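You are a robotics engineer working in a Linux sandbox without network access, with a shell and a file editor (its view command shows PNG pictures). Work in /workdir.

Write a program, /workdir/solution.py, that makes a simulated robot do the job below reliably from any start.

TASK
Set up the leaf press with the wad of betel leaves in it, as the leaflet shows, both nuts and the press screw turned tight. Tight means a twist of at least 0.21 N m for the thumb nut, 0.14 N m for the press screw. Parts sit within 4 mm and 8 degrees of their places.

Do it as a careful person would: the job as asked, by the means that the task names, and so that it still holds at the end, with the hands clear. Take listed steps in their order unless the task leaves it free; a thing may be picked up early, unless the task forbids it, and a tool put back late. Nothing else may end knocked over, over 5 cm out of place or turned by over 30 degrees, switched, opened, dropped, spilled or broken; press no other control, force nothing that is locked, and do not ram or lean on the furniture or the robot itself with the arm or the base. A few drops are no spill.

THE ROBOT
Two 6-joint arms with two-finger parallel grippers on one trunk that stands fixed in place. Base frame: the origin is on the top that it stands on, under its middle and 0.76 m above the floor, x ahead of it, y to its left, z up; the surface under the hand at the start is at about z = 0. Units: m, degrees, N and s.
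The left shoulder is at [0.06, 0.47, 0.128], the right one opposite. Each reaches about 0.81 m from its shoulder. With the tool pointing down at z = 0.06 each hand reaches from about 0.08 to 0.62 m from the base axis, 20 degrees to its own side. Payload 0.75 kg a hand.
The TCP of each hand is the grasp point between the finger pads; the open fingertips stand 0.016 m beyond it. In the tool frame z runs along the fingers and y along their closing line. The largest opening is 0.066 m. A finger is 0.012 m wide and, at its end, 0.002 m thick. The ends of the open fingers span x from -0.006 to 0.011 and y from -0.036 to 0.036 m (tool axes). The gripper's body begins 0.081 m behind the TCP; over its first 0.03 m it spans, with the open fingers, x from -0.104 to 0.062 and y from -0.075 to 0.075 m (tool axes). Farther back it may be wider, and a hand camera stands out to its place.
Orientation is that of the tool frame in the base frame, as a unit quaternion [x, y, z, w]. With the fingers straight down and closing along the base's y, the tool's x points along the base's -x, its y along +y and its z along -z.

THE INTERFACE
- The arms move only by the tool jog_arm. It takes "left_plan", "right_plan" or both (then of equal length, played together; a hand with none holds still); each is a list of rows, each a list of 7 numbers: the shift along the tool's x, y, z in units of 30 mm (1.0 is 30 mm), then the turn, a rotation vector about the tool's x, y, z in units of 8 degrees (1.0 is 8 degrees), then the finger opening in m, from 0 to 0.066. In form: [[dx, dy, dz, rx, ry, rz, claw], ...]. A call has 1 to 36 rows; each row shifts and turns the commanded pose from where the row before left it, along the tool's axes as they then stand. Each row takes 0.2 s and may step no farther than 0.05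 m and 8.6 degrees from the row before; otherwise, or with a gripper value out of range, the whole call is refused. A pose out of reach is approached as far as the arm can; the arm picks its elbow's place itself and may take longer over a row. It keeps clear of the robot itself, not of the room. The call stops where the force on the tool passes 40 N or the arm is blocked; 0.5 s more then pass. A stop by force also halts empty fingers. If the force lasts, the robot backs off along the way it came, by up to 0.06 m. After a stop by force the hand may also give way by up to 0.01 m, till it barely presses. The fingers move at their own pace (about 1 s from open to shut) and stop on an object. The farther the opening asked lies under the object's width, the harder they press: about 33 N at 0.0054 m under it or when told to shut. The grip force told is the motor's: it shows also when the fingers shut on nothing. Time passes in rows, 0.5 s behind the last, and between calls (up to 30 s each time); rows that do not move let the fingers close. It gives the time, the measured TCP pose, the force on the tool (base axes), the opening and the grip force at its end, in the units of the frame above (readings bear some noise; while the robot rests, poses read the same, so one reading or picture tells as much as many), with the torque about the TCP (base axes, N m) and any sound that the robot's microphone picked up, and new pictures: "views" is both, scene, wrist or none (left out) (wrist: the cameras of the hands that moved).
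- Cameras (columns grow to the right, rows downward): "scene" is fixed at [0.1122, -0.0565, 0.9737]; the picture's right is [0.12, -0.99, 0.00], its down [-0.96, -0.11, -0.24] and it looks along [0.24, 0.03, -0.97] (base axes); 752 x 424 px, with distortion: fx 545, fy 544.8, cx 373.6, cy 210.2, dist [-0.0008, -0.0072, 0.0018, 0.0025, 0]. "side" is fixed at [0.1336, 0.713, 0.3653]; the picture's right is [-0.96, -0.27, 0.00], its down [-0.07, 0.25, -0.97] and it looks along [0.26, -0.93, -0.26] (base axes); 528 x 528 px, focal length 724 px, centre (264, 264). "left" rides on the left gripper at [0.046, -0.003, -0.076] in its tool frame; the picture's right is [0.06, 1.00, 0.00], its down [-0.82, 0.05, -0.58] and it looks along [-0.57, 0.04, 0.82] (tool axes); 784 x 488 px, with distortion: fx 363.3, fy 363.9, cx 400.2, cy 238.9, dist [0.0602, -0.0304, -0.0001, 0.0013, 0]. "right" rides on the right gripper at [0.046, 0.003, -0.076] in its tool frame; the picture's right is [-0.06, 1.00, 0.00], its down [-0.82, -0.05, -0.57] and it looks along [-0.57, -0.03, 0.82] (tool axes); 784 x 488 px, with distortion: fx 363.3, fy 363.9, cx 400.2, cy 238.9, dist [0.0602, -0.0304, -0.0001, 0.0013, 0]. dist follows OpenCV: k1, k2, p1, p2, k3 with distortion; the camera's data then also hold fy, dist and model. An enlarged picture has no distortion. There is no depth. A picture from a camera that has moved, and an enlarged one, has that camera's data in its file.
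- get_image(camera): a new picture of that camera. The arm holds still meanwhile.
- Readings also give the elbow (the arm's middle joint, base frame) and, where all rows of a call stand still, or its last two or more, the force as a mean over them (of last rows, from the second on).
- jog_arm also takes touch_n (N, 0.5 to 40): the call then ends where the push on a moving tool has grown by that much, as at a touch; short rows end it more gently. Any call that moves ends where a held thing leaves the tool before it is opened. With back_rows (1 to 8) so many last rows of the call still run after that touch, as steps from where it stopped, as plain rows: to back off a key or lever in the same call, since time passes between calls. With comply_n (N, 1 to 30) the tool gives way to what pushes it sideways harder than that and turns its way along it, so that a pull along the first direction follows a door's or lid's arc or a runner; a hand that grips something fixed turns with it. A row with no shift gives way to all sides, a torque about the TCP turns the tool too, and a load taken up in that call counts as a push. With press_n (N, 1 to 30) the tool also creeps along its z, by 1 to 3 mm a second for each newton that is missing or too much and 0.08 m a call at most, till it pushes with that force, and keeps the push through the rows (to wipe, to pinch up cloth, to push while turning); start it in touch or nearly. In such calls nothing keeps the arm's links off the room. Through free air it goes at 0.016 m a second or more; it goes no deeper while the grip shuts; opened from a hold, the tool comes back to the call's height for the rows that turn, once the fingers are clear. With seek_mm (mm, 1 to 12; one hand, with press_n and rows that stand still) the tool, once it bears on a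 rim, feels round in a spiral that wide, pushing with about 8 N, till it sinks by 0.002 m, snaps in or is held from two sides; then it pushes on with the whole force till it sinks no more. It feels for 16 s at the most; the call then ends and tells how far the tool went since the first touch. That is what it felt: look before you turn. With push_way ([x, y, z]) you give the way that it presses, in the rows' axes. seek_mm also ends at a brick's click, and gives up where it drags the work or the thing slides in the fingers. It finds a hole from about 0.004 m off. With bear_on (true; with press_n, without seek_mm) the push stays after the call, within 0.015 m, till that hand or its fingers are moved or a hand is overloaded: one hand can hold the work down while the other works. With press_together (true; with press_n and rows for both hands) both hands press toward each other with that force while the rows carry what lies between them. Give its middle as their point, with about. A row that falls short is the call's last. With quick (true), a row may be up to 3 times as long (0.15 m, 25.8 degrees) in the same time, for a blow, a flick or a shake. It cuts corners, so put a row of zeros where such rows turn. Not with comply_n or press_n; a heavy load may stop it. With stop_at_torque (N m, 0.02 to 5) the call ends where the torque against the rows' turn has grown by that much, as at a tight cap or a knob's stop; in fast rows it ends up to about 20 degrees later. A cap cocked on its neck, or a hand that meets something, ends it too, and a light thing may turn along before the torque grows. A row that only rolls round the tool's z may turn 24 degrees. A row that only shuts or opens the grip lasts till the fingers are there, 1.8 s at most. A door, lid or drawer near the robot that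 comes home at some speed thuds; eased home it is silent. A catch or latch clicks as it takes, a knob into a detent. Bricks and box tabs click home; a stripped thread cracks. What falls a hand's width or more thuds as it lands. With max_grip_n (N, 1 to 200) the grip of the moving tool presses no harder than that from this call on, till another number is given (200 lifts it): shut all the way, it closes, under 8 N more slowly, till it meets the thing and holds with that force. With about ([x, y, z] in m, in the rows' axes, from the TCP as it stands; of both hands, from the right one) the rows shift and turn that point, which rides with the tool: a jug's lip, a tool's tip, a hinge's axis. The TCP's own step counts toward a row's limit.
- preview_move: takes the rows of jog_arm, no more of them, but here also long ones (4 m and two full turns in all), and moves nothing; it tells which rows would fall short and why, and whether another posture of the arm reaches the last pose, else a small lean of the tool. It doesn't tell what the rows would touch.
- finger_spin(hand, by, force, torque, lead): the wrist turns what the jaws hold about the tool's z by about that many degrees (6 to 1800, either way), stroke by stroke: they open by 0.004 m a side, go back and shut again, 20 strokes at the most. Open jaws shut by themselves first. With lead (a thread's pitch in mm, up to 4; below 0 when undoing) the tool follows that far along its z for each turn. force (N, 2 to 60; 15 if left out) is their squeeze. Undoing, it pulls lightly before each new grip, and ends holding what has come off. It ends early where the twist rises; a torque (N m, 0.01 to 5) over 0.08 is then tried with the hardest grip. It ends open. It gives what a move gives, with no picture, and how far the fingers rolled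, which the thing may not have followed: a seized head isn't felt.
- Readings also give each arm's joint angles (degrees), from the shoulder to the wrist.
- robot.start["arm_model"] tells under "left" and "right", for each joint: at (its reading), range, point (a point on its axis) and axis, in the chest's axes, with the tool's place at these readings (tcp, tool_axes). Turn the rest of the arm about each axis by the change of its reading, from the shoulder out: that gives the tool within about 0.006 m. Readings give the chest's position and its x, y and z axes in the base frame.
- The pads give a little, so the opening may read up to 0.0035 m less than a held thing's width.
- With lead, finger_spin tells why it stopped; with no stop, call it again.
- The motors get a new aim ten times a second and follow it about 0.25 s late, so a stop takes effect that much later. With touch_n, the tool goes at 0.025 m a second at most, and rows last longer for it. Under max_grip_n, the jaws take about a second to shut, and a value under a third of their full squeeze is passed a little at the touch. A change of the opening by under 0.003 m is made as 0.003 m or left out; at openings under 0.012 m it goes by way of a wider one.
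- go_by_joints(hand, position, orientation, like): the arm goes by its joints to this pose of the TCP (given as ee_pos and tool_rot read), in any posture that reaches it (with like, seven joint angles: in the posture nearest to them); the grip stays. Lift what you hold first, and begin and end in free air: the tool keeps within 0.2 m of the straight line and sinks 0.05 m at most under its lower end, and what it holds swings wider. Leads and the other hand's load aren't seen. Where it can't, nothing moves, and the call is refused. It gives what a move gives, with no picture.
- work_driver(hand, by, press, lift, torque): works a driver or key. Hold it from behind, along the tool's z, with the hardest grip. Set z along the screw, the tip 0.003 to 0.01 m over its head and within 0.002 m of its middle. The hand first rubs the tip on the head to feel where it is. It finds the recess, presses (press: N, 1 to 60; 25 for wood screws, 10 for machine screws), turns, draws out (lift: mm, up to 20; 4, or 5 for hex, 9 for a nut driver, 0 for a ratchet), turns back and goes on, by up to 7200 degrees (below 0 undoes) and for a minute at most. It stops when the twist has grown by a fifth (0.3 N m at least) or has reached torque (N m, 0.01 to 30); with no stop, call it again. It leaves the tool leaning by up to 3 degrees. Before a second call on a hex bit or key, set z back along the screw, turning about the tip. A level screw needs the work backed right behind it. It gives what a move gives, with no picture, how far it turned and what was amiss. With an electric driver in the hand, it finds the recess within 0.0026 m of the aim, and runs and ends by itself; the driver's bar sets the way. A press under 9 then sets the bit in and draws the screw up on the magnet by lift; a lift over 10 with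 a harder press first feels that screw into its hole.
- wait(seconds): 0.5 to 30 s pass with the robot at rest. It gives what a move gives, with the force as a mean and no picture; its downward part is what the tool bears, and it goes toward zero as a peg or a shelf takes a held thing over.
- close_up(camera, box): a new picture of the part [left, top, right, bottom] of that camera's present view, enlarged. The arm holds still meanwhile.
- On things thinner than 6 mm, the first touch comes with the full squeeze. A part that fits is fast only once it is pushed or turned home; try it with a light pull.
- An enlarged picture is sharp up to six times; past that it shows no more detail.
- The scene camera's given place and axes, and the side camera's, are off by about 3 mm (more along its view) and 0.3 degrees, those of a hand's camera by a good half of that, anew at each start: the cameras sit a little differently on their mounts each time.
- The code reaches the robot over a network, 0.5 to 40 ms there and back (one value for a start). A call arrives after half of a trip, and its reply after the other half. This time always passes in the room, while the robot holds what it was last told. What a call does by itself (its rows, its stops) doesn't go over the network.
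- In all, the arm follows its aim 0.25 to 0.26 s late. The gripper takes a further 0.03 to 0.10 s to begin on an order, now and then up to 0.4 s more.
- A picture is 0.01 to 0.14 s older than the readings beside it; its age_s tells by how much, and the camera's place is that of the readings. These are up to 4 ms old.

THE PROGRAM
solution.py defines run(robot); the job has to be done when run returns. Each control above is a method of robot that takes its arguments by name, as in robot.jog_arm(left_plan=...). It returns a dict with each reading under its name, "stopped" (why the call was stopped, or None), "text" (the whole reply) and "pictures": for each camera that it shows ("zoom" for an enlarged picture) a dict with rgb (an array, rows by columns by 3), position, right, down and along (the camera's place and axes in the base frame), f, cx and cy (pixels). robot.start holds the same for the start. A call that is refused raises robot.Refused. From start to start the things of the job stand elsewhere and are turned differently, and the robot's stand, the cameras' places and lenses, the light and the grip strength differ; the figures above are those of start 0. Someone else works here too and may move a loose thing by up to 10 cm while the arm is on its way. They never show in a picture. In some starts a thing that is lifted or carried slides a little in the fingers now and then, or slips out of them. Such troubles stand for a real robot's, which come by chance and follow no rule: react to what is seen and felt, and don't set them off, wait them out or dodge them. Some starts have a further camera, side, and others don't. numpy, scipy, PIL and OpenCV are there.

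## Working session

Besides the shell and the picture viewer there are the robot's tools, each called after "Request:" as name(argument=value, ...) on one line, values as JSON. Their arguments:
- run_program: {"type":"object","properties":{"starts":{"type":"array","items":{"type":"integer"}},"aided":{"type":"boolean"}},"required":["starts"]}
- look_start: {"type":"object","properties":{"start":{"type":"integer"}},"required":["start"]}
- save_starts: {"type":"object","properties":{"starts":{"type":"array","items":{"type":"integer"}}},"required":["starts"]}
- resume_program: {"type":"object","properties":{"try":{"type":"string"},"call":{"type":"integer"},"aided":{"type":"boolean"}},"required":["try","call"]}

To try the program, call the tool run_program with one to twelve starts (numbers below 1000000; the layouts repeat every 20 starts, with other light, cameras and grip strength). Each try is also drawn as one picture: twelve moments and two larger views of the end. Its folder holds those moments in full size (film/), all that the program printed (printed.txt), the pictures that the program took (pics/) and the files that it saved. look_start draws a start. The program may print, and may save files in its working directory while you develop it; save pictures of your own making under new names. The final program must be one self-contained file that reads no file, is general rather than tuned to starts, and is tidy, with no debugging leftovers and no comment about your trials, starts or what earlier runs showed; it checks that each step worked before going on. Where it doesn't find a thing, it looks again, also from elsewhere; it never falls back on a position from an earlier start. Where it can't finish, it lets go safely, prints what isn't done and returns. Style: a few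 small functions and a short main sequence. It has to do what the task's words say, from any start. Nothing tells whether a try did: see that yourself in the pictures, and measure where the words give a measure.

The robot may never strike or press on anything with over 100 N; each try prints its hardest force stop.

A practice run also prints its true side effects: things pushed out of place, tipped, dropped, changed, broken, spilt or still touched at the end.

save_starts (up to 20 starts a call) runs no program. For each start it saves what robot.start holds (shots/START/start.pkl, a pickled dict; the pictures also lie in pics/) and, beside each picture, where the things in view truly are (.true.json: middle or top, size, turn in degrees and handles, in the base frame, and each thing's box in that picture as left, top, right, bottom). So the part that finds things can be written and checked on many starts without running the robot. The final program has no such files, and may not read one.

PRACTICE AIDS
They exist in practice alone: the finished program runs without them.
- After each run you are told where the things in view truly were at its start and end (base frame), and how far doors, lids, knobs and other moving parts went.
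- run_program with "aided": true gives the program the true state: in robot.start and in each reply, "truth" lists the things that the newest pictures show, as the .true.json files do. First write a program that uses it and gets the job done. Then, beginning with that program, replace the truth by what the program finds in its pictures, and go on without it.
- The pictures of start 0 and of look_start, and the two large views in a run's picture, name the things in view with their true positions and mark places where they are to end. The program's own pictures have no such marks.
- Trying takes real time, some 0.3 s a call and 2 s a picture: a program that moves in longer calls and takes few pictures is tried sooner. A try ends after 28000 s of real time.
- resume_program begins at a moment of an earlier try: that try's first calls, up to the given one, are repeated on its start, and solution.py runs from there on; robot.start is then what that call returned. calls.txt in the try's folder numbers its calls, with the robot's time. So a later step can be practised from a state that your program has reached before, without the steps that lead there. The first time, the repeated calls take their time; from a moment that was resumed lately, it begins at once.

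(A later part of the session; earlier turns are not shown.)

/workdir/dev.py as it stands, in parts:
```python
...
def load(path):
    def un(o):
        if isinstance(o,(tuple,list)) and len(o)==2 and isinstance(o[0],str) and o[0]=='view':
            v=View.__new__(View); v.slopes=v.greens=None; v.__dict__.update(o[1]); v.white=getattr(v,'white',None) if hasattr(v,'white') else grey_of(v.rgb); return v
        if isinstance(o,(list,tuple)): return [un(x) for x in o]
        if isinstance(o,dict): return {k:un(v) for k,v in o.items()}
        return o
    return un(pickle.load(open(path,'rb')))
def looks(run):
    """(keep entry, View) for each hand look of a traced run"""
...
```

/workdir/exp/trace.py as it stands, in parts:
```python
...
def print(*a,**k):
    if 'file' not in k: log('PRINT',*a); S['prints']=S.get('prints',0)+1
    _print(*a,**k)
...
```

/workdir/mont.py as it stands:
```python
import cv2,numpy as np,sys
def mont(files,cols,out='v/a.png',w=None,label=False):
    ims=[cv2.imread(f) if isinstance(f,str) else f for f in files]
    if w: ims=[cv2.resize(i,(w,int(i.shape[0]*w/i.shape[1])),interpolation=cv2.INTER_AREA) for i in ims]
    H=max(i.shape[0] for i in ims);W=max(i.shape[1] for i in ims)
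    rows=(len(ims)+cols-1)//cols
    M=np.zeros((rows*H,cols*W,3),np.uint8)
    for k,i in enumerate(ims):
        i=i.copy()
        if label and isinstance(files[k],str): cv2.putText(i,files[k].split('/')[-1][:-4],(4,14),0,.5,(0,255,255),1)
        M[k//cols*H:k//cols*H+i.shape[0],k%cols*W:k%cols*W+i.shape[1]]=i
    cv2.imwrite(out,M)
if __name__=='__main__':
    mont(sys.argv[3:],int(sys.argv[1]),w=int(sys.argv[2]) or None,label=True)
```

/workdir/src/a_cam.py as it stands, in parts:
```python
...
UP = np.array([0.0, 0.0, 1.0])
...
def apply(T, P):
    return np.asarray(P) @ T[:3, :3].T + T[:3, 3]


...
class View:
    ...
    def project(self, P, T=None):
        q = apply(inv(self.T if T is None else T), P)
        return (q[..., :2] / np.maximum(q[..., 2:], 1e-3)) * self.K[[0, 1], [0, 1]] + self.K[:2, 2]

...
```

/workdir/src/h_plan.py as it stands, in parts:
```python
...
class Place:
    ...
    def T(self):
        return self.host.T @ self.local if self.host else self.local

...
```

```bash
cd /workdir; for s in 21 23 24 25 27 28; do echo "== $s"; grep "fingers wrench" runs/023_start$s/log.txt | head -3 | cut -c1-120;  grep "fingers clasp" runs/023_start$s/log.txt | head -7 | cut -c1-60; done
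```

```text
== 21
341   fingers wrench 0 -> 22.6 32.9 [0.3 -0.1 0.1][-0.0 -0.1 0.5]
555   fingers wrench 0 -> 26.1 30.8 [-0.0 0.1 0.1][0.2 -0.0 1.0]
 25   fingers clasp 0 -> 57.3 12.6 [1.3 0.1 0.7][-0.1 -0.3 0
 59   fingers clasp 0 -> 46.8 12.4 [-0.3 -0.0 0.1][0.0 0.0 -
104   fingers clasp 0 -> 32.8 2.8 [-0.8 -0.1 0.1][-0.0 0.1 0
136   fingers clasp 0 -> 15.2 7.9 [0.8 -1.3 1.1][-0.2 -0.2 -
183   fingers clasp 0 -> 29.6 33.6 [0.5 -0.1 0.1][0.1 -0.1 0
224   fingers clasp 0 -> 25.4 12.3 [0.2 1.2 0.9][0.3 0.1 -0.
267   fingers clasp 0 -> 26.5 13.0 [-0.8 1.3 0.2][0.1 0.0 0.
== 23
 25   fingers clasp 0 -> 57.2 12.6 [0.7 -0.4 0.3][-0.2 -0.3 
 63   fingers clasp 0 -> 48.1 12.8 [0.7 -0.0 0.2][-0.1 -0.2 
103   fingers clasp 0 -> 32.4 2.5 [0.9 -1.3 0.4][-0.3 -0.3 0
135   fingers clasp 0 -> 15.1 8.5 [-0.1 0.2 0.7][0.3 0.0 -0.
181   fingers clasp 0 -> 29.9 33.4 [0.5 0.0 0.3][0.4 -0.5 0.
227   fingers clasp 0 -> 25.4 15.9 [-0.1 -0.9 0.4][-0.2 -0.0
== 24
402   fingers wrench 0 -> 25.0 30.7 [-0.1 -0.0 -0.0][-0.0 -0.0 0.0]
533   fingers wrench 0 -> 25.2 30.0 [0.0 0.1 -0.0][0.1 -0.1 0.5]
556   fingers wrench 0 -> 25.2 29.7 [-0.1 -0.1 0.0][-0.1 -0.0 0.2]
 25   fingers clasp 0 -> 56.2 12.6 [0.8 0.6 0.3][0.1 -0.2 0.
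 61   fingers clasp 0 -> 47.6 15.7 [0.1 -0.4 0.1][-0.2 -0.1 
100   fingers clasp 0 -> 32.0 4.1 [0.5 -0.4 0.2][-0.2 -0.2 0
133   fingers clasp 0 -> 31.5 4.3 [0.3 -0.6 0.2][-0.2 -0.0 0
169   fingers clasp 0 -> 15.1 8.9 [-0.9 -0.9 0.2][-0.2 0.3 0
211   fingers clasp 0 -> 30.9 32.2 [0.4 -0.1 0.3][0.1 -0.2 0
247   fingers clasp 0 -> 29.9 31.7 [-0.5 0.8 -0.0][0.2 0.1 -
== 25
327   fingers wrench 0 -> 25.7 21.2 [-0.0 0.0 0.0][-0.0 0.0 0.2]
353   fingers wrench 0 -> 25.1 21.6 [-0.1 -0.1 -0.0][0.1 -0.0 0.4]
385   fingers wrench 0 -> 24.1 20.6 [0.7 0.4 0.2][0.1 -0.1 0.3]
 25   fingers clasp 0 -> 56.4 13.3 [0.4 -0.1 0.2][-0.2 -0.1 
 58   fingers clasp 0 -> 48.2 14.9 [-0.0 0.0 0.1][0.0 -0.0 0
101   fingers clasp 0 -> 31.7 2.9 [0.2 -0.1 0.1][-0.1 -0.0 0
138   fingers clasp 0 -> 15.2 8.4 [0.1 -0.0 0.2][0.0 -0.0 0.
186   fingers clasp 0 -> 29.7 22.1 [0.5 -0.4 0.0][0.1 -0.1 0
225   fingers clasp 0 -> 25.4 12.8 [0.5 -0.9 0.3][-0.3 -0.2 
259   fingers clasp 0 -> 25.4 13.2 [-0.1 0.6 0.1][0.0 -0.1 0
== 27
329   fingers wrench 0 -> 24.5 27.1 [0.1 0.2 0.0][-0.0 0.0 0.2]
358   fingers wrench 0 -> 25.2 27.2 [-0.1 -0.0 0.0][-0.0 0.0 0.2]
387   fingers wrench 0 -> 17.1 27.6 [0.0 -0.2 0.0][-0.0 -0.1 -0.3]
 26   fingers clasp 0 -> 56.3 13.7 [0.3 0.1 0.2][-0.1 -0.1 0
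 62   fingers clasp 0 -> 47.9 13.5 [-0.5 -0.4 -0.0][-0.2 0.1
102   fingers clasp 0 -> 32.2 3.8 [-0.1 0.1 0.2][0.0 -0.0 0.
138   fingers clasp 0 -> 15.0 8.0 [0.8 -0.6 2.7][0.0 -0.0 0.
184   fingers clasp 0 -> 29.7 28.1 [-0.1 -0.3 -0.1][-0.3 0.1
219   fingers clasp 0 -> 25.5 12.7 [-0.1 -0.9 0.3][-0.2 -0.1
258   fingers clasp 0 -> 26.9 12.8 [0.7 -0.7 -0.1][0.0 -0.1 
== 28
359   fingers wrench 0 -> 24.5 32.1 [-0.1 0.0 -0.0][0.0 -0.0 0.5]
430   fingers wrench 0 -> 24.5 31.0 [0.0 0.1 0.0][-0.0 0.0 0.1]
593   fingers wrench 0 -> 0.0 26.4 [-0.1 -0.0 0.1][-0.0 0.2 0.3]
 25   fingers clasp 0 -> 57.0 12.8 [0.6 -0.3 0.2][0.0 -0.3 -
 60   fingers clasp 0 -> 47.0 12.2 [-0.1 0.4 0.0][0.1 0.0 0.
107   fingers clasp 0 -> 31.2 4.7 [0.1 -0.5 0.1][-0.2 0.0 -0
139   fingers clasp 0 -> 15.0 9.1 [-0.5 -0.5 0.2][-0.1 0.1 -
186   fingers clasp 0 -> 29.5 32.7 [0.4 0.4 -0.0][0.3 -0.1 0
235   fingers clasp 0 -> 25.3 12.7 [0.2 0.4 0.1][0.2 -0.1 0.
263   fingers clasp 0 -> 25.3 12.4 [0.1 0.1 -0.0][0.1 0.0 0.
```

```bash
cd /workdir; SKIP="look\|ease" W=170 ./lg 023_start24 380 410; echo ...; SKIP="look\|ease" W=170 ./lg 023_start24 515 562
```

```text
389   fingers clasp 0 -> 26.8 15.3 [-0.4 1.1 -0.1][0.2 0.0 0.0]
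390   roll tighten 284 J6 141.8 twist 0.11 w25.2 F [1.3 1.6 -0.1] [0.7 0.4 -0.5] 
392   fingers tighten 41 -> 41.3 0.0 [-0.3 -1.2 0.4][-0.3 0.1 0.2]
393   roll tighten -284 J6 -141.7 twist -0.10 w41.3 F [2.2 4.8 1.0] [0.7 1.2 0.0] 
394    fit tighten nut 0.56/0.95 [0.2 0.1 -0.0][0.0 -0.0 0.0] 
400   fingers clasp 0 -> 26.8 16.1 [-0.0 1.3 0.2][0.4 -0.1 0.0]
401    ! jog_arm {'stop_at_torque': 0.12} {'stopped': 'stopped in row 12 (right hand): the torque grew by the amount asked; the commanded pose is now the measured one'}
401   roll tighten 284 J6 140.7 twist -0.18 w25.2 F [0.1 0.7 1.0] [1.3 -0.3 -0.5] STOP
402   fingers wrench 0 -> 25.0 30.7 [-0.1 -0.0 -0.0][-0.0 -0.0 0.0]
403   roll wrench 2 J6 141.1 twist 0.26 w25.0 F [-1.3 -2.7 0.6] [0.0 -0.0 0.0] 
404   roll wrench 2 J6 142.6 twist 0.34 w25.0 F [0.4 -0.1 0.7] [-0.0 -0.0 0.0] 
405   roll wrench 2 J6 144.1 twist 0.38 w25.0 F [1.3 0.4 1.4] [-0.0 -0.0 -0.0] 
406   roll wrench 2 J6 145.4 twist 0.44 w25.0 F [1.5 1.1 1.1] [-0.0 0.1 0.0] 
408   fingers tighten 41 -> 41.1 0.0 [-0.6 -0.2 0.1][-0.1 0.1 0.3]
410    fit sits nut 0.47/0.95 [-0.0 -0.2 -0.8][-0.2 0.3 -0.1] 
410  sits nut True
410 === MOUNT nut t 0 cpu 105s
...
515    fit tighten nut 0.57/0.99 [-0.3 0.0 0.0][-0.1 0.0 0.0] 
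522   fingers clasp 0 -> 26.8 15.8 [-0.6 0.6 0.0][-0.1 -0.1 -0.0]
523   roll tighten 284 J6 142.4 twist 0.13 w25.2 F [0.3 1.3 0.2] [1.1 -1.3 -0.9] 
525   fingers tighten 41 -> 41.3 0.1 [-0.1 -0.2 -0.4][-0.2 -0.0 -0.0]
526   roll tighten -285 J6 -141.6 twist -0.10 w41.3 F [-0.5 -0.6 0.1] [-0.3 -1.7 -0.3] 
527    fit tighten nut 0.55/0.96 [-0.7 -0.3 0.0][-0.0 -0.0 -0.0] 
531   fingers clasp 0 -> 26.5 15.8 [-0.4 0.6 0.1][-0.0 -0.3 -0.1]
532    ! jog_arm {'stop_at_torque': 0.12} {'stopped': 'stopped in row 12 (right hand): the torque grew by the amount asked; the commanded pose is now the measured one'}
532   roll tighten 284 J6 136.6 twist -0.06 w25.7 F [-0.4 -0.7 0.2] [0.6 0.9 -0.6] STOP
533   fingers wrench 0 -> 25.2 30.0 [0.0 0.1 -0.0][0.1 -0.1 0.5]
534   roll wrench 2 J6 136.7 twist 0.41 w25.2 F [3.0 4.7 2.0] [-0.0 -0.0 0.0] 
536   fingers tighten 41 -> 41.3 0.0 [-0.3 -1.1 0.0][-0.3 0.0 -0.0]
538    fit confirm frame 0.21/0.39 [-2.4 -0.3 -0.0][-0.0 0.0 1.7] 
538    fit sits nut 0.25/0.78 [2.5 -5.4 -5.6][-5.8 1.6 -0.1] 
538  sits nut False
542    fit confirm frame 0.39/0.55 [-3.9 -0.6 -0.0][-0.0 -0.0 3.4] 
542  inspect nut 0.56 0.19 0.18 0.18 best [224.4 8.7 126.9] t2 y118 lost: []
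542 === TIGHTEN nut
543   travel r approach [223.4 8.7 182.8] tilt 2 miss [-1.3 1.9 -0.5][0.4 0.1 -0.5]
544    fit approach nut 0.59/0.91 [0.3 -0.3 -0.8][-0.9 1.1 -0.1] 
545   roll tighten -215 J6 -141.7 twist -0.09 w38.2 F [0.0 -0.8 0.1] [0.4 -0.5 -5.1] 
546    fit tighten nut 0.50/0.95 [-0.6 -0.1 0.5][0.0 0.1 -0.0] 
554   fingers clasp 0 -> 25.7 15.0 [-1.3 -0.1 0.3][-0.0 0.1 0.1]
555    ! jog_arm {'stop_at_torque': 0.12} {'stopped': 'stopped in row 3 (right hand): the torque grew by the amount asked; the commanded pose is now the measured one'}
555   roll tighten 284 J6 -132.4 twist -0.09 w26.0 F [0.9 2.1 0.5] [4.0 2.7 0.2] STOP
556   fingers wrench 0 -> 25.2 29.7 [-0.1 -0.1 0.0][-0.1 -0.0 0.2]
557   roll wrench 2 J6 -132.4 twist 0.39 w25.2 F [3.0 5.0 0.0] [-0.0 0.0 0.0] 
558   roll wrench 2 J6 -130.7 twist 0.46 w25.2 F [3.7 4.3 -1.0] [-0.0 0.0 0.0] 
560   fingers tighten 41 -> 41.3 0.0 [-1.1 -1.7 -0.1][-0.3 0.4 0.1]
562    fit sits nut 0.53/0.95 [-0.3 0.0 0.0][0.5 0.2 -0.1] 
562  sits nut True
562 === MOUNT screw t 0 cpu 126s
```

```bash
cd /workdir; SKIP="ease\|confirm" W=200 ./lg 023_start27 310 400
```

```text
311   fingers clasp 0 -> 26.9 13.6 [0.3 0.3 -0.0][0.1 -0.1 0.0]
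312   roll tighten 284 J6 141.2 twist 0.11 w25.5 F [-0.6 -3.4 1.2] [0.5 -3.3 -0.4] 
314   fingers tighten 41 -> 41.3 0.2 [0.5 -0.2 0.1][-0.1 -0.1 -0.0]
315   roll tighten -284 J6 -141.6 twist -0.09 w41.3 F [-2.3 -4.1 -2.3] [-0.8 -0.6 0.1] 
316   look r tighten learnt [-0.1 -0.1 0.0][0.0 0.0 -0.0] | frame [288, -16, 72] y-75 t0; nut [304, -76, 135] y74 t0; nut [307, -156, 15] y2 t0
316    fit tighten nut 0.55/0.96 [-1.0 -0.7 0.0][-0.0 -0.1 0.0] 
320   fingers clasp 0 -> 26.6 13.2 [0.0 -0.1 -0.1][0.0 -0.1 -0.0]
321   roll tighten 284 J6 141.4 twist 0.13 w25.2 F [1.0 0.7 -1.5] [-0.4 0.4 -0.5] 
323   fingers tighten 41 -> 41.3 0.2 [0.5 -0.3 0.0][-0.1 -0.2 0.1]
324   roll tighten -284 J6 -141.9 twist -0.04 w41.3 F [0.4 -0.3 0.4] [-1.0 -0.6 0.4] 
325   look r tighten learnt [0.2 0.0 -0.1][-0.0 -0.1 0.0] | frame [288, -16, 72] y-75 t0; nut [304, -76, 134] y163 t0; nut [307, -156, 15] y2 t0
325    fit tighten nut 0.57/0.94 [-0.1 0.0 0.1][0.0 0.0 -0.0] 
327   fingers clasp 0 -> 26.9 13.3 [-1.2 0.5 0.0][-0.0 0.1 -0.1]
328    ! jog_arm {'stop_at_torque': 0.12} {'stopped': 'stopped in row 3 (right hand): the torque grew by the amount asked; the commanded pose is now the measured one'}
328   roll tighten 284 J6 -104.4 twist -0.16 w24.8 F [3.7 2.9 1.0] [6.8 -0.8 0.1] STOP
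329   fingers wrench 0 -> 24.5 27.1 [0.1 0.2 0.0][-0.0 0.0 0.2]
330   roll wrench 2 J6 -103.9 twist 0.17 w24.5 F [4.7 2.4 0.9] [0.1 -0.1 -0.0] 
331   roll wrench 2 J6 -102.5 twist 0.35 w24.8 F [4.4 1.7 1.2] [0.1 -0.1 -0.1] 
332   roll wrench 2 J6 -101.3 twist 0.38 w24.8 F [4.8 3.2 1.6] [-0.3 0.0 0.1] 
333   roll wrench 2 J6 -100.1 twist 0.39 w24.8 F [5.4 3.4 1.8] [-0.2 -0.1 0.0] 
334   roll wrench 2 J6 -98.3 twist 0.38 w24.8 F [2.4 -1.3 -0.1] [-0.6 -0.2 0.0] 
335   roll wrench 2 J6 -97.0 twist 0.41 w25.2 F [1.1 -2.3 0.2] [-0.2 -0.1 0.0] 
337   fingers tighten 41 -> 40.9 0.0 [-5.1 0.2 0.0][-0.5 0.6 0.9]
339   look r move learnt [-0.5 0.3 0.1][0.0 -0.0 0.2] | frame [288, -16, 72] y-75 t0; nut [304, -76, 134] y148 t0; nut [307, -156, 15] y2 t0
339    fit sits nut 0.60/0.95 [-3.3 -4.0 0.2][-0.3 0.0 0.0] 
339  sits nut False
340   travel r look_at [351.8 -106.8 203.4] tilt 0 miss [5.8 -1.6 -2.5][0.0 -0.8 -1.1]
341   look r look_at learnt [0.1 0.1 0.0][-0.0 -0.0 0.0] | nut [304, -76, 134] y148 t0; nut [307, -156, 15] y2 t0
342   travel r look_at [323.7 -144.4 185.5] tilt 17 miss [6.2 -0.7 0.0][0.0 -0.9 -1.3]
343   look r look_at learnt [-0.1 0.2 -0.2][-0.0 -0.0 0.0] | nut [304, -76, 134] y148 t0; nut [307, -156, 15] y2 t0
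343  inspect nut 0.52 0.28 0.28 0.27 best [310.1 -78.3 127.7] t1 y107 lost: []
343 === TIGHTEN nut
344   travel r approach [309.7 -77.1 183.5] tilt 1 miss [5.7 -0.7 -0.5][0.2 -0.5 -1.4]
345   look r approach learnt [-0.0 -0.0 0.2][-0.0 -0.1 0.0] | nut [304, -76, 134] y148 t0; nut [307, -156, 15] y2 t0
345    fit approach nut 0.66/0.89 [-0.5 1.2 -1.8][2.0 1.1 -0.0] 
346   roll tighten -71 J6 -141.7 twist -0.04 w38.1 F [-1.9 -3.5 -0.4] [-0.1 0.5 0.2] 
347   look r tighten learnt [0.0 -0.0 -0.2][-0.0 0.1 -0.1] | frame [288, -16, 72] y-75 t0; nut [304, -76, 134] y148 t0; nut [307, -156, 15] y2 t0
347    fit tighten nut 0.55/0.94 [-0.3 -0.4 0.1][-0.1 0.0 -0.0] 
356   fingers clasp 0 -> 26.9 13.0 [0.9 -0.6 0.0][-0.1 0.1 0.2]
357    ! jog_arm {'stop_at_torque': 0.12} {'stopped': 'stopped in row 4 (right hand): the torque grew by the amount asked; the commanded pose is now the measured one'}
357   roll tighten 284 J6 -62.4 twist -0.16 w25.5 F [-0.3 0.7 1.2] [-2.6 8.0 0.9] STOP
358   fingers wrench 0 -> 25.2 27.2 [-0.1 -0.0 0.0][-0.0 0.0 0.2]
359   roll wrench 2 J6 -62.4 twist 0.31 w25.2 F [2.4 3.3 1.9] [0.0 0.0 -0.0] 
360   roll wrench 2 J6 -60.8 twist 0.30 w25.2 F [1.9 4.2 2.5] [0.1 0.4 0.1] 
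361   roll wrench 2 J6 -59.6 twist 0.37 w25.2 F [0.3 -0.7 0.4] [-0.1 0.1 -0.1] 
362   roll wrench 2 J6 -57.8 twist 0.37 w25.2 F [1.7 0.9 1.4] [0.0 0.3 -0.0] 
363   roll wrench 2 J6 -56.2 twist 0.37 w25.5 F [1.7 1.4 0.4] [0.0 0.3 0.1] 
364   roll wrench 2 J6 -54.7 twist 0.37 w25.5 F [3.1 5.6 0.4] [0.0 0.3 -0.0] 
365   roll wrench 2 J6 -53.5 twist 0.28 w25.5 F [4.3 5.8 0.6] [0.1 0.4 0.0] 
366   roll wrench 2 J6 -51.8 twist 0.34 w25.5 F [3.3 5.8 0.7] [0.1 0.4 -0.0] 
367   roll wrench 2 J6 -49.7 twist 0.12 w25.2 F [1.8 1.2 -0.9] [0.1 0.6 -0.0] 
368   roll wrench 2 J6 -48.2 twist 0.03 w24.5 F [1.2 3.3 -0.3] [0.1 0.4 0.2] 
369   roll wrench 2 J6 -46.3 twist 0.05 w24.1 F [3.8 5.7 0.3] [0.4 0.4 -0.0] 
370   roll wrench 2 J6 -45.2 twist 0.09 w23.8 F [4.5 7.9 0.2] [0.4 0.5 -0.0] 
371   roll wrench 2 J6 -43.6 twist 0.14 w23.4 F [1.8 3.9 -0.4] [-0.4 0.5 0.2] 
372   roll wrench 2 J6 -42.3 twist 0.08 w23.1 F [0.9 2.1 -0.4] [-0.3 0.2 0.3] 
373   roll wrench 2 J6 -40.9 twist 0.15 w22.7 F [0.7 1.7 -0.3] [-0.1 0.2 0.2] 
375   fingers tighten 41 -> 41.3 0.1 [-1.9 -2.7 -0.1][-0.9 0.4 0.1]
376   roll tighten -101 J6 -140.9 twist -0.36 w42.3 F [-4.8 -4.8 5.8] [-8.2 -2.1 2.5] 
377   look r tighten learnt [0.1 -0.0 -0.2][-0.0 -0.0 -0.1] | frame [296, -16, 75] y-76 t6; nut [317, -74, 138] y146 t6; nut [307, -156, 15] y2 t0
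377    fit tighten nut 0.09/0.82 [1.3 -0.1 -0.2][-0.0 0.0 -0.0] 
385   fingers clasp 0 -> 26.6 13.6 [-0.3 0.2 -0.0][0.1 0.1 0.1]
386    ! jog_arm {'stop_at_torque': 0.12} {'stopped': 'stopped in row 3 (right hand): the held thing left the tool; the commanded pose is now the measured one'}
386   roll tighten 284 J6 -81.4 twist 0.02 w17.1 F [0.3 0.9 0.9] [10.7 -9.1 0.0] STOP
387   fingers wrench 0 -> 17.1 27.6 [0.0 -0.2 0.0][-0.0 -0.1 -0.3]
388   roll wrench 2 J6 -79.9 twist -0.04 w16.1 F [-1.8 -1.7 0.3] [-0.4 -0.6 -0.1] 
389   roll wrench 2 J6 -78.2 twist -0.00 w15.0 F [-2.3 -3.8 0.0] [-0.1 -0.7 -0.2] 
390   roll wrench 2 J6 -77.0 twist -0.00 w14.3 F [-3.6 -6.2 -0.6] [-0.1 -0.5 0.0] 
391   roll wrench 2 J6 -75.7 twist 0.06 w13.6 F [0.1 -0.6 4.0] [0.0 -0.2 0.2] 
392   roll wrench 2 J6 -74.3 twist 0.05 w12.9 F [-0.7 -0.3 4.0] [-0.1 -0.4 0.0] 
393   roll wrench 2 J6 -72.6 twist 0.09 w12.3 F [-2.8 -5.7 1.4] [-0.3 -0.8 0.2] 
394   roll wrench 2 J6 -71.2 twist 0.11 w11.9 F [-2.2 -5.1 1.0] [-0.1 -0.3 0.0] 
395   roll wrench 2 J6 -69.7 twist 0.09 w11.2 F [1.9 0.4 6.7] [0.1 -0.4 -0.1] 
396   roll wrench 2 J6 -68.4 twist 0.14 w10.9 F [-2.8 -4.1 4.6] [0.1 -0.2 -0.0] 
397   roll wrench 2 J6 -66.9 twist 0.11 w10.5 F [-2.2 -3.5 5.4] [0.0 -0.3 -0.0] 
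398   roll wrench 2 J6 -65.0 twist 0.17 w9.8 F [-1.6 -3.7 4.0] [-0.3 -0.1 0.1] 
399   roll wrench 2 J6 -63.8 twist 0.15 w9.5 F [-3.5 -7.2 2.7] [-0.1 -0.3 -0.1] 
400    ! jog_arm {} {'stopped': 'stopped in row 3 (right hand): the held thing left the tool; the commanded pose is now the measured one'}
400 PRINT Trying again: stopped in row 3 (right hand): the held thing left the tool; the commanded pose is now the measured one.
```

```bash
cd /workdir; W=190 ./lg 023_start27 200 345 | grep -v "ease\|roll\|fingers\|travel" | sed 's/learnt \[[^|]*|/|/' | cut -c1-150 | head -70
```

```text
204   look r move | crossbar [291, -15, 124] y106 t0
204    fit sits crossbar 0.57/0.73 [0.4 -0.7 -0.5][-0.7 0.2 -0.3] 
204  sits crossbar True
204 === MOUNT nut t 0 cpu 73s
206   look r look_at | nut [168, -148, 15] y-172 t0; nut [307, -156, 15] y2 t0
208   look r look_at | nut [168, -148, 15] y-172 t0; nut [307, -156, 15] y2 t0
208    fit confirm nut 0.42/0.94 [-7.0 -1.5 10.0][10.3 -3.3 2.9] 
208  inspect nut 0.59 0.59 0.59 0.28 best [173.7 -148.1 8.1] t2 y0 lost: []
208  route nut right lean 0 h4 SEAT 1.0s
210   look r approach | nut [168, -148, 15] y-172 t0; nut [307, -156, 15] y2 t0
210    fit approach nut 0.69/1.00 [0.0 0.5 -1.6][-0.8 -0.8 -0.1] 
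220   look r check_hand | nut [169, -148, 15] y-176 t0; nut [307, -156, 15] y2 t0
220    fit check_hand nut 0.68/0.67 [0.1 -0.6 0.0][0.0 0.5 -0.0] 
221  route nut right lean 0 h5 SEAT 0.0s
223   look r check_hand | nut [310, -73, 178] y161 t3; nut [307, -156, 15] y2 t0
223    fit check_hand nut 0.66/0.67 [-0.7 -0.1 1.6][-0.1 1.7 -0.0] loose
223    fit check_hand nut 0.55/0.67 [-0.0 -0.1 0.0][-0.2 1.3 -0.0] 
227   look r check_hand | nut [308, -74, 162] y160 t1; nut [307, -156, 15] y2 t0
227    fit check_hand nut 0.56/0.67 [0.2 0.0 0.0][-0.1 0.7 -0.0] 
244   look r look_at | nut [308, -74, 141] y160 t0; nut [307, -156, 15] y2 t0
246   look r look_at | nut [308, -74, 141] y160 t0; nut [307, -156, 15] y2 t0
246    fit confirm teal board 0.58/0.39 [-0.3 1.2 -0.1][0.0 -0.0 0.2] 
246    fit confirm nut 0.81/1.00 [-4.7 0.4 6.1][0.9 13.6 0.5] 
246  inspect nut 0.63 0.28 0.27 0.25 best [313.1 -74.8 134.3] t1 y107 lost: []
246 === TIGHTEN nut
248   look r approach | nut [308, -74, 141] y160 t0; nut [307, -156, 15] y2 t0
248    fit approach nut 0.70/0.95 [-0.2 -0.3 -0.2][-1.2 0.2 0.1] 
250   look r tighten | frame [290, -15, 72] y-73 t0; nut [308, -74, 141] y160 t0; nut [307, -156, 15] y2 t0
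250    fit tighten nut 0.53/0.97 [0.3 -0.5 0.4][-0.2 -0.0 0.0] 
263   look r tighten | frame [290, -15, 72] y-73 t0; nut [308, -74, 141] y-107 t0; nut [307, -156, 15] y2 t0
263    fit tighten nut 0.57/0.96 [-0.5 -0.2 -0.7][0.1 -0.1 -0.0] 
272   look r tighten | frame [290, -15, 72] y-73 t0; nut [308, -74, 140] y-16 t0; nut [307, -156, 15] y2 t0
272    fit tighten nut 0.52/0.96 [-0.2 0.1 -0.0][-0.0 -0.1 0.0] 
280   look r tighten | frame [289, -15, 72] y-74 t0; nut [307, -74, 139] y74 t0; nut [307, -156, 15] y2 t0
280    fit tighten nut 0.56/0.97 [-0.5 -0.9 -0.2][-0.0 -0.1 0.0] 
290   look r tighten | frame [289, -15, 72] y-74 t0; nut [306, -75, 138] y163 t0; nut [307, -156, 15] y2 t0
290    fit tighten nut 0.56/0.98 [-1.0 -0.8 -0.1][0.0 -0.1 -0.0] 
299   look r tighten | frame [289, -16, 72] y-74 t0; nut [305, -76, 137] y-107 t0; nut [307, -156, 15] y2 t0
299    fit tighten nut 0.56/0.98 [-0.7 -0.6 0.1][-0.1 -0.0 0.0] 
308   look r tighten | frame [289, -16, 72] y-74 t0; nut [305, -76, 136] y-18 t0; nut [307, -156, 15] y2 t0
308    fit tighten nut 0.55/0.98 [0.1 0.1 -0.0][-0.1 0.0 0.0] 
316   look r tighten | frame [288, -16, 72] y-75 t0; nut [304, -76, 135] y74 t0; nut [307, -156, 15] y2 t0
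316    fit tighten nut 0.55/0.96 [-1.0 -0.7 0.0][-0.0 -0.1 0.0] 
325   look r tighten | frame [288, -16, 72] y-75 t0; nut [304, -76, 134] y163 t0; nut [307, -156, 15] y2 t0
325    fit tighten nut 0.57/0.94 [-0.1 0.0 0.1][0.0 0.0 -0.0] 
328    ! jog_arm {'stop_at_torque': 0.12} {'stopped': 'stopped in row 3 (right hand): the torque grew by the amount asked; the commanded pose is now t
339   look r move | frame [288, -16, 72] y-75 t0; nut [304, -76, 134] y148 t0; nut [307, -156, 15] y2 t0
339    fit sits nut 0.60/0.95 [-3.3 -4.0 0.2][-0.3 0.0 0.0] 
339  sits nut False
341   look r look_at | nut [304, -76, 134] y148 t0; nut [307, -156, 15] y2 t0
343   look r look_at | nut [304, -76, 134] y148 t0; nut [307, -156, 15] y2 t0
343    fit confirm frame 0.49/0.60 [-1.5 -1.8 -0.0][0.0 -0.0 -1.7] 
343    fit confirm nut 0.85/1.00 [-4.6 -2.3 -3.0][-8.2 15.5 0.8] 
343  inspect nut 0.52 0.28 0.28 0.27 best [310.1 -78.3 127.7] t1 y107 lost: []
343 === TIGHTEN nut
345   look r approach | nut [304, -76, 134] y148 t0; nut [307, -156, 15] y2 t0
345    fit approach nut 0.66/0.89 [-0.5 1.2 -1.8][2.0 1.1 -0.0] 
```

```bash
cd /workdir; grep -l finger_spin runs/*/log.txt; grep -h -A3 "finger_spin" runs/01[89]*/log.txt runs/02[012]*/log.txt | cut -c1-420 | head -30
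```

```text
runs/018_start21/log.txt
runs/019_start21/log.txt
runs/020_start21/log.txt
333    ! finger_spin {'hand': 'right', 'by': 1200, 'force': 20, 'torque': 0.3, 'lead': 1.5} {'stopped': 'the force on the tool changed by as much as was asked; the commanded pose is now the measured one', 'fingers rolled': 60.0, 'strokes': 1}
334    ! jog_arm {} {"right joints allow a turn about the tool's z of": [0.0, -350.0]}
335    ! jog_arm {} {"right joints allow a turn about the tool's z of": [0.0, -350.0]}
335   fingers let_go 44 -> 44.5 0.1 [0.2 0.2 0.0][0.1 0.1 -0.0]
--
375    ! finger_spin {'hand': 'right', 'by': 1200, 'force': 20, 'torque': 0.3, 'lead': 1.5} {'stopped': 'the force on the tool changed by as much as was asked; the commanded pose is now the measured one', 'heard': 'thud', 'fingers rolled': 60.0, 'strokes': 1}
376    ! jog_arm {} {"right joints allow a turn about the tool's z of": [0.0, -350.0]}
377    ! jog_arm {} {"right joints allow a turn about the tool's z of": [0.0, -350.0]}
377   fingers let_go 53 -> 52.6 0.0 [0.2 -0.1 0.6][0.2 -0.0 -0.0]
--
472    ! finger_spin {'hand': 'right', 'by': 1200, 'force': 20, 'torque': 0.3, 'lead': 1.5} {'stopped': 'the force on the tool changed by as much as was asked; the commanded pose is now the measured one', 'fingers rolled': 220.0, 'strokes': 2}
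473    ! jog_arm {} {"right joints allow a turn about the tool's z of": [0.0, -350.0]}
474    ! jog_arm {} {"right joints allow a turn about the tool's z of": [0.0, -350.0]}
474   fingers let_go 53 -> 52.3 0.0 [0.4 -0.3 -0.5][-0.1 -0.2 0.0]
--
324    ! finger_spin {'hand': 'right', 'by': 1200, 'force': 20, 'torque': 0.3, 'lead': 1.5} {'stopped': 'the force on the tool changed by as much as was asked; the commanded pose is now the measured one', 'fingers rolled': 1.0, 'strokes': 1}
325   look r tighten learnt [-0.4 0.2 -0.3][0.1 0.1 0.0] | frame [248, 55, 72] y-96 t0; nut [241, -6, 142] y39 t0; nut [401, -73, 10] y-13 t42
326    ! finger_spin {'hand': 'right', 'by': 1200, 'force': 20, 'torque': 0.3, 'lead': 1.5} {'stopped': 'the jaws are shut, and hold nothing'}
327   look r tighten learnt [0.1 0.0 0.2][0.0 -0.0 0.0] | frame [248, 55, 72] y-96 t0; nut [241, -6, 142] y39 t0; nut [401, -73, 10] y-13 t42
328    ! finger_spin {'hand': 'right', 'by': 1200, 'force': 20, 'torque': 0.3, 'lead': 1.5} {'stopped': 'the jaws are shut, and hold nothing'}
329   look r tighten learnt [0.0 0.1 0.0][0.0 -0.0 -0.0] | frame [248, 55, 72] y-96 t0; nut [241, -6, 142] y39 t0; nut [401, -73, 10] y-13 t42
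330 PRINT Trying again: the nut left the fingers.
332   fingers back_off 10 -> 10.5 0.1 [0.3 0.1 0.0][0.1 -0.1 0.0]
--
  3    ! finger_spin {'hand': 'right', 'by': 90, 'force': 20, 'lead': 1.5} {'stopped': 'the arm has no room for the strokes', 'fingers rolled': 3.0, 'strokes': 3}
  3 spun t442.4 tool [233.7 -2.2 155.3] J6 175 F [-1.1 -3.0 0.0] Mz 0.03 w 0.0265 g 19.6
  4   look r spin learnt [0.2 0.1 0.1][0.0 -0.1 -0.0] | nut [241, -6, 142] y39 t0; nut [401, -73, 10] y-13 t42
  5    ! finger_spin {'hand': 'right', 'by': 360, 'force': 20, 'lead': 1.5} {'stopped': 'the arm has no room for the strokes', 'fingers rolled': 3.0, 'strokes': 3}
  5 spun t468.4 tool [233.8 -3.5 156.2] J6 175 F [-0.6 1.1 1.0] Mz 0.05 w 0.0265 g 18.8
  6   look r spin learnt [-0.3 0.1 0.1][0.1 -0.0 0.0] | nut [242, -6, 142] y37 t0; nut [401, -73, 10] y-13 t42
```

```bash
cd /workdir; W=190 ./lg 023_start25 322 400 | grep -v "ease\|travel" | sed 's/learnt \[[^|]*|/|/; s/; nut \[[^]]*\] y[-0-9]* t[0-9]*$//' | cut -c1-110 | head -62
```

```text
325   fingers clasp 0 -> 27.1 14.0 [-0.2 0.2 1.1][-0.2 -0.3 -0.1]
326    ! jog_arm {'stop_at_torque': 0.12} {'stopped': 'stopped in row 12 (right hand): the torque grew by the 
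326   roll tighten 284 J6 141.1 twist -0.10 w25.7 F [-1.0 -0.4 -0.6] [0.3 1.6 -0.8] STOP
327   fingers wrench 0 -> 25.7 21.2 [-0.0 0.0 0.0][-0.0 0.0 0.2]
328   roll wrench 2 J6 141.5 twist 0.31 w25.7 F [0.6 0.8 0.8] [0.0 0.2 -0.0] 
329   roll wrench 2 J6 142.9 twist 0.36 w25.7 F [-1.3 -3.4 -0.9] [0.0 0.1 0.0] 
330   roll wrench 2 J6 144.7 twist 0.34 w25.7 F [-1.5 -3.1 -0.3] [0.1 0.1 0.1] 
331   roll wrench 2 J6 145.9 twist 0.36 w25.7 F [-1.2 -3.5 0.1] [0.0 0.1 -0.0] 
332   roll wrench 2 J6 147.6 twist 0.34 w26.1 F [-1.2 -3.4 -0.2] [0.0 0.3 0.3] 
333   roll wrench 2 J6 148.6 twist 0.34 w26.1 F [-1.6 -3.5 -0.3] [0.1 0.2 -0.0] 
334   roll wrench 2 J6 150.4 twist 0.36 w26.1 F [-0.4 -2.1 -0.3] [0.0 0.3 -0.0] 
335   roll wrench 2 J6 151.7 twist 0.34 w26.4 F [2.0 3.6 0.8] [0.1 0.2 -0.1] 
336   roll wrench 2 J6 153.4 twist 0.34 w26.4 F [3.1 3.3 -0.7] [0.1 0.3 -0.0] 
337   roll wrench 2 J6 155.0 twist 0.32 w26.4 F [2.5 3.4 0.0] [0.0 0.4 0.0] 
338   roll wrench 2 J6 156.7 twist 0.12 w26.1 F [6.0 7.8 3.4] [0.3 0.4 0.1] 
339   roll wrench 2 J6 158.4 twist 0.26 w26.1 F [-0.2 -0.9 0.2] [-0.1 0.4 -0.1] 
340   roll wrench 2 J6 159.9 twist 0.17 w25.7 F [0.2 0.0 0.7] [0.0 0.1 0.1] 
341   roll wrench 2 J6 161.2 twist 0.19 w25.7 F [0.3 -0.6 -0.6] [0.1 0.2 0.1] 
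342   roll wrench 2 J6 162.8 twist 0.14 w25.4 F [3.1 5.7 0.1] [0.2 0.1 -0.0] 
344   fingers tighten 41 -> 41.3 0.2 [-0.2 -0.4 0.1][-0.2 0.0 0.2]
345   roll tighten -305 J6 -141.9 twist -0.08 w41.3 F [2.0 4.1 0.7] [-0.6 -1.7 -0.1] 
346   look r tighten | frame [287, 10, 72] y-64 t0; nut [314, -46, 134] y-148 t0
346    fit tighten nut 0.54/0.92 [0.1 -0.2 0.1][0.1 -0.0 0.0] 
351   fingers clasp 0 -> 26.4 13.2 [-1.6 1.1 -0.5][0.1 0.1 0.1]
352    ! jog_arm {'stop_at_torque': 0.12} {'stopped': 'stopped in row 4 (right hand): the torque grew by the a
352   roll tighten 284 J6 -81.7 twist -0.13 w25.7 F [-3.5 -3.2 0.7] [-5.7 6.1 1.0] STOP
353   fingers wrench 0 -> 25.1 21.6 [-0.1 -0.1 -0.0][0.1 -0.0 0.4]
354   roll wrench 2 J6 -81.4 twist 0.27 w25.1 F [2.6 1.7 3.6] [-0.0 0.2 -0.0] 
355   roll wrench 2 J6 -80.3 twist 0.25 w25.4 F [2.7 3.2 4.6] [-0.0 0.2 -0.1] 
356   roll wrench 2 J6 -78.7 twist 0.26 w25.4 F [1.7 3.7 4.5] [-0.0 0.5 0.3] 
357   roll wrench 2 J6 -76.8 twist 0.31 w25.4 F [-0.9 -0.1 0.1] [-0.1 0.4 -0.1] 
358   roll wrench 2 J6 -75.6 twist 0.31 w25.4 F [-1.1 0.0 -0.1] [-0.1 0.1 -0.2] 
359   roll wrench 2 J6 -74.0 twist 0.28 w25.4 F [3.0 5.2 0.4] [-0.0 0.4 -0.0] 
360   roll wrench 2 J6 -72.3 twist 0.11 w24.8 F [2.2 4.5 1.2] [-0.3 1.1 -0.1] 
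361   roll wrench 2 J6 -70.8 twist 0.11 w24.1 F [1.2 3.2 -0.2] [0.1 0.5 0.3] 
362   roll wrench 2 J6 -69.2 twist 0.13 w23.4 F [2.3 6.5 -0.6] [-0.3 1.2 -0.0] 
363   roll wrench 2 J6 -67.8 twist 0.16 w22.1 F [-1.1 1.6 0.1] [-0.6 1.1 0.1] 
364   roll wrench 2 J6 -66.5 twist 0.13 w21.8 F [0.3 2.5 -0.4] [-0.2 0.2 0.1] 
365   roll wrench 2 J6 -65.0 twist 0.15 w21.5 F [0.8 3.5 -0.4] [-0.2 0.3 0.2] 
366   roll wrench 2 J6 -63.3 twist 0.19 w21.1 F [-0.2 2.5 0.5] [-0.1 0.3 0.1] 
367   roll wrench 2 J6 -61.8 twist 0.22 w20.8 F [-0.4 4.5 -0.3] [-0.2 0.3 0.1] 
368   roll wrench 2 J6 -60.2 twist 0.20 w20.8 F [-0.6 5.2 -0.3] [-0.2 0.4 0.2] 
370   fingers tighten 41 -> 40.6 0.1 [-0.8 -1.8 0.3][-0.6 0.3 -0.0]
371   roll tighten -81 J6 -141.0 twist -0.40 w42.2 F [-2.6 -1.3 4.1] [-4.1 -1.0 0.3] 
372   look r tighten | frame [293, 12, 75] y-65 t5; nut [324, -42, 137] y-149 t5
372    fit tighten nut 0.11/0.77 [-0.1 -0.0 -0.3][0.0 0.0 -0.0] 
383   fingers clasp 0 -> 25.4 12.9 [0.6 0.1 -0.0][0.1 0.0 0.0]
384    ! jog_arm {'stop_at_torque': 0.12} {'stopped': 'stopped in row 3 (right hand): the torque grew by the a
384   roll tighten 284 J6 -128.6 twist -0.22 w24.8 F [1.3 -0.3 0.5] [5.8 -0.3 0.6] STOP
385   fingers wrench 0 -> 24.1 20.6 [0.7 0.4 0.2][0.1 -0.1 0.3]
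386   roll wrench 2 J6 -127.8 twist -0.06 w21.5 F [4.2 3.9 0.6] [2.3 -0.9 0.3] 
387   roll wrench 2 J6 -126.7 twist -0.07 w20.5 F [5.5 3.6 -0.2] [0.8 -0.6 0.0] 
388   roll wrench 2 J6 -124.9 twist -0.03 w20.1 F [6.3 5.7 0.5] [0.5 -0.3 -0.1] 
389   roll wrench 2 J6 -123.8 twist 0.05 w19.8 F [7.0 5.4 -0.3] [0.3 -0.3 0.2] 
390   roll wrench 2 J6 -122.5 twist 0.02 w19.5 F [4.6 3.1 -1.1] [0.3 -0.3 -0.0] 
391   roll wrench 2 J6 -120.6 twist 0.05 w19.1 F [7.6 5.8 0.9] [0.4 -0.2 -0.4] 
392   roll wrench 2 J6 -119.3 twist 0.02 w18.8 F [6.9 5.0 0.4] [0.4 -0.2 0.0] 
393   roll wrench 2 J6 -118.1 twist 0.21 w19.1 F [6.9 5.2 0.9] [0.4 -0.0 0.2] 
394   roll wrench 2 J6 -116.6 twist 0.28 w18.8 F [7.1 4.4 2.2] [0.3 -0.5 -0.3] 
395   roll wrench 2 J6 -115.0 twist 0.26 w18.8 F [7.4 5.0 1.4] [0.1 -0.5 -0.1] 
396   roll wrench 2 J6 -113.5 twist 0.28 w18.5 F [3.8 -0.5 -0.5] [0.1 -0.3 0.0] 
397   roll wrench 2 J6 -111.9 twist 0.31 w18.5 F [3.3 -1.2 0.3] [0.0 -0.3 -0.2] 
```

```bash
cd /workdir; ls runs/023_start21 | head -30 | tr '\n' ' '; python3 - <<'E'
import json,glob
f=sorted(glob.glob('/workdir/shots/1/pics/*scene.true.json')+glob.glob('/workdir/shots/1/*scene.true.json'))
print(f)
d=json.load(open(f[0]))
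print(json.dumps(d)[:1800])
E
```

```text
calls.txt ck122.pkl ck165.pkl ck209.pkl ck254.pkl ck358.pkl ck44.pkl ck464.pkl ck561.pkl ck605.pkl ck89.pkl ck9.pkl cloth.pkl film film.png keep.pkl log.txt pics printed.txt solution.py ['/workdir/shots/1/pics/000_scene.true.json']
{"time_s": 0.0, "things": [{"name": "leaf press frame", "centre": [0.248, 0.055, 0.072], "size": [0.17, 0.096, 0.143], "yaw": -96.0, "tilt": 0, "foot_top_z": [0.0, 0.143], "box": [333, 173, 407, 243]}, {"name": "juice beaker", "centre": [0.17, 0.271, 0.034], "size": [0.058, 0.058, 0.052], "yaw": -171.0, "tilt": 0, "foot_top_z": [0.008, 0.06], "box": [372, 100, 397, 131]}, {"name": "strainer basket", "centre": [0.265, 0.208, 0.033], "size": [0.062, 0.062, 0.049], "yaw": -23.0, "tilt": 0, "foot_top_z": [0.008, 0.057], "box": [394, 148, 421, 171]}, {"name": "betel leaf wad", "centre": [0.355, 0.25, 0.017], "size": [0.034, 0.033, 0.018], "yaw": -90.0, "tilt": 0, "foot_top_z": [0.008, 0.026], "box": [443, 156, 457, 170]}, {"name": "piston", "centre": [0.44, 0.214, 0.03], "size": [0.041, 0.041, 0.044], "yaw": -7.0, "tilt": 0, "foot_top_z": [0.008, 0.053], "box": [466, 184, 484, 201]}, {"name": "crossbar", "centre": [0.248, -0.137, 0.015], "size": [0.16, 0.03, 0.014], "yaw": 95.0, "tilt": 0, "foot_top_z": [0.008, 0.022], "box": [310, 283, 335, 322]}, {"name": "thumb nut", "centre": [0.346, -0.171, 0.015], "size": [0.028, 0.028, 0.014], "yaw": 7.0, "tilt": 0, "foot_top_z": [0.008, 0.022], "box": [354, 314, 366, 327]}, {"name": "thumb nut", "centre": [0.401, -0.073, 0.01], "size": [0.028, 0.028, 0.014], "yaw": -13.0, "tilt": 42, "foot_top_z": [-0.007, 0.028], "box": [396, 288, 409, 299]}, {"name": "press screw", "centre": [0.318, -0.087, 0.02], "size": [0.042, 0.042, 0.062], "yaw": -78.0, "tilt": 85, "foot_top_z":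 [-0.004, 0.043], "box": [361, 271, 376, 296]}, {"name": "crossbar board", "centre": [0.305, -0.132, 0.017], "size": [0.105, 0.32, 0.034], "yaw": -91.0, "tilt": 0, "foot_top_z": [0.0, 0.034], "box": [302, 243, 425, 352]}, {"name": "strainer board", "centre": [0.305, 0.2
```

```bash
cd /workdir; cat > t_n1.py <<'E'
from dev import *
ims=[]
for k,get in looks('023_start25'):
    if k['call'] in (246,251,316,346,247,249,250) or 243<k['call']<252:
        v=get(); T=[T for kind,T in k['things'] if kind=='nut' and T[2,3]>.1]
        if not T: continue
        c=v.project(apply(T[0],UP*.007)); h=60
        im=cv2.getRectSubPix(v.rgb[:,:,::-1].copy(),(2*h+40,2*h),(float(c[0]),float(c[1])))
        ims.append(cv2.resize(im,None,fx=2.5,fy=2.5,interpolation=cv2.INTER_CUBIC)); print(k['call'])
cv2.imwrite('v/a.png',np.vstack([np.hstack(ims[:3]),np.hstack(ims[-3:])]))
E
./py t_n1.py; grep "roll tighten 284" runs/023_start25/log.txt | head -8 | cut -c1-60;  W=190 ./lg 023_start25 300 325 | grep look | sed 's/learnt \[[^|]*|/|/'
```

```text
245
247
249
251
346
260   roll tighten 284 J6 141.1 twist 0.08 w25.4 F [0.5 -0.5
267   roll tighten 284 J6 141.7 twist 0.14 w25.4 F [-1.4 -3.
277   roll tighten 284 J6 141.3 twist 0.15 w25.4 F [-3.4 -4.
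287   roll tighten 284 J6 140.9 twist 0.11 w25.4 F [-0.6 -1.
296   roll tighten 284 J6 141.6 twist 0.16 w25.4 F [-0.7 -2.
306   roll tighten 284 J6 141.4 twist 0.12 w25.4 F [2.7 3.4 
317   roll tighten 284 J6 141.7 twist 0.10 w25.4 F [-1.5 -4.
326   roll tighten 284 J6 141.1 twist -0.10 w25.7 F [-1.0 -0
300   look r tighten | frame [287, 10, 72] y-64 t0; nut [314, -46, 137] y-63 t0; nut [312, -139, 15] y158 t0
310   look r tighten | frame [287, 10, 72] y-64 t0; nut [314, -46, 136] y27 t0; nut [312, -139, 15] y158 t0
321   look r tighten | frame [287, 10, 72] y-64 t0; nut [314, -46, 135] y117 t0; nut [312, -139, 15] y158 t0
```

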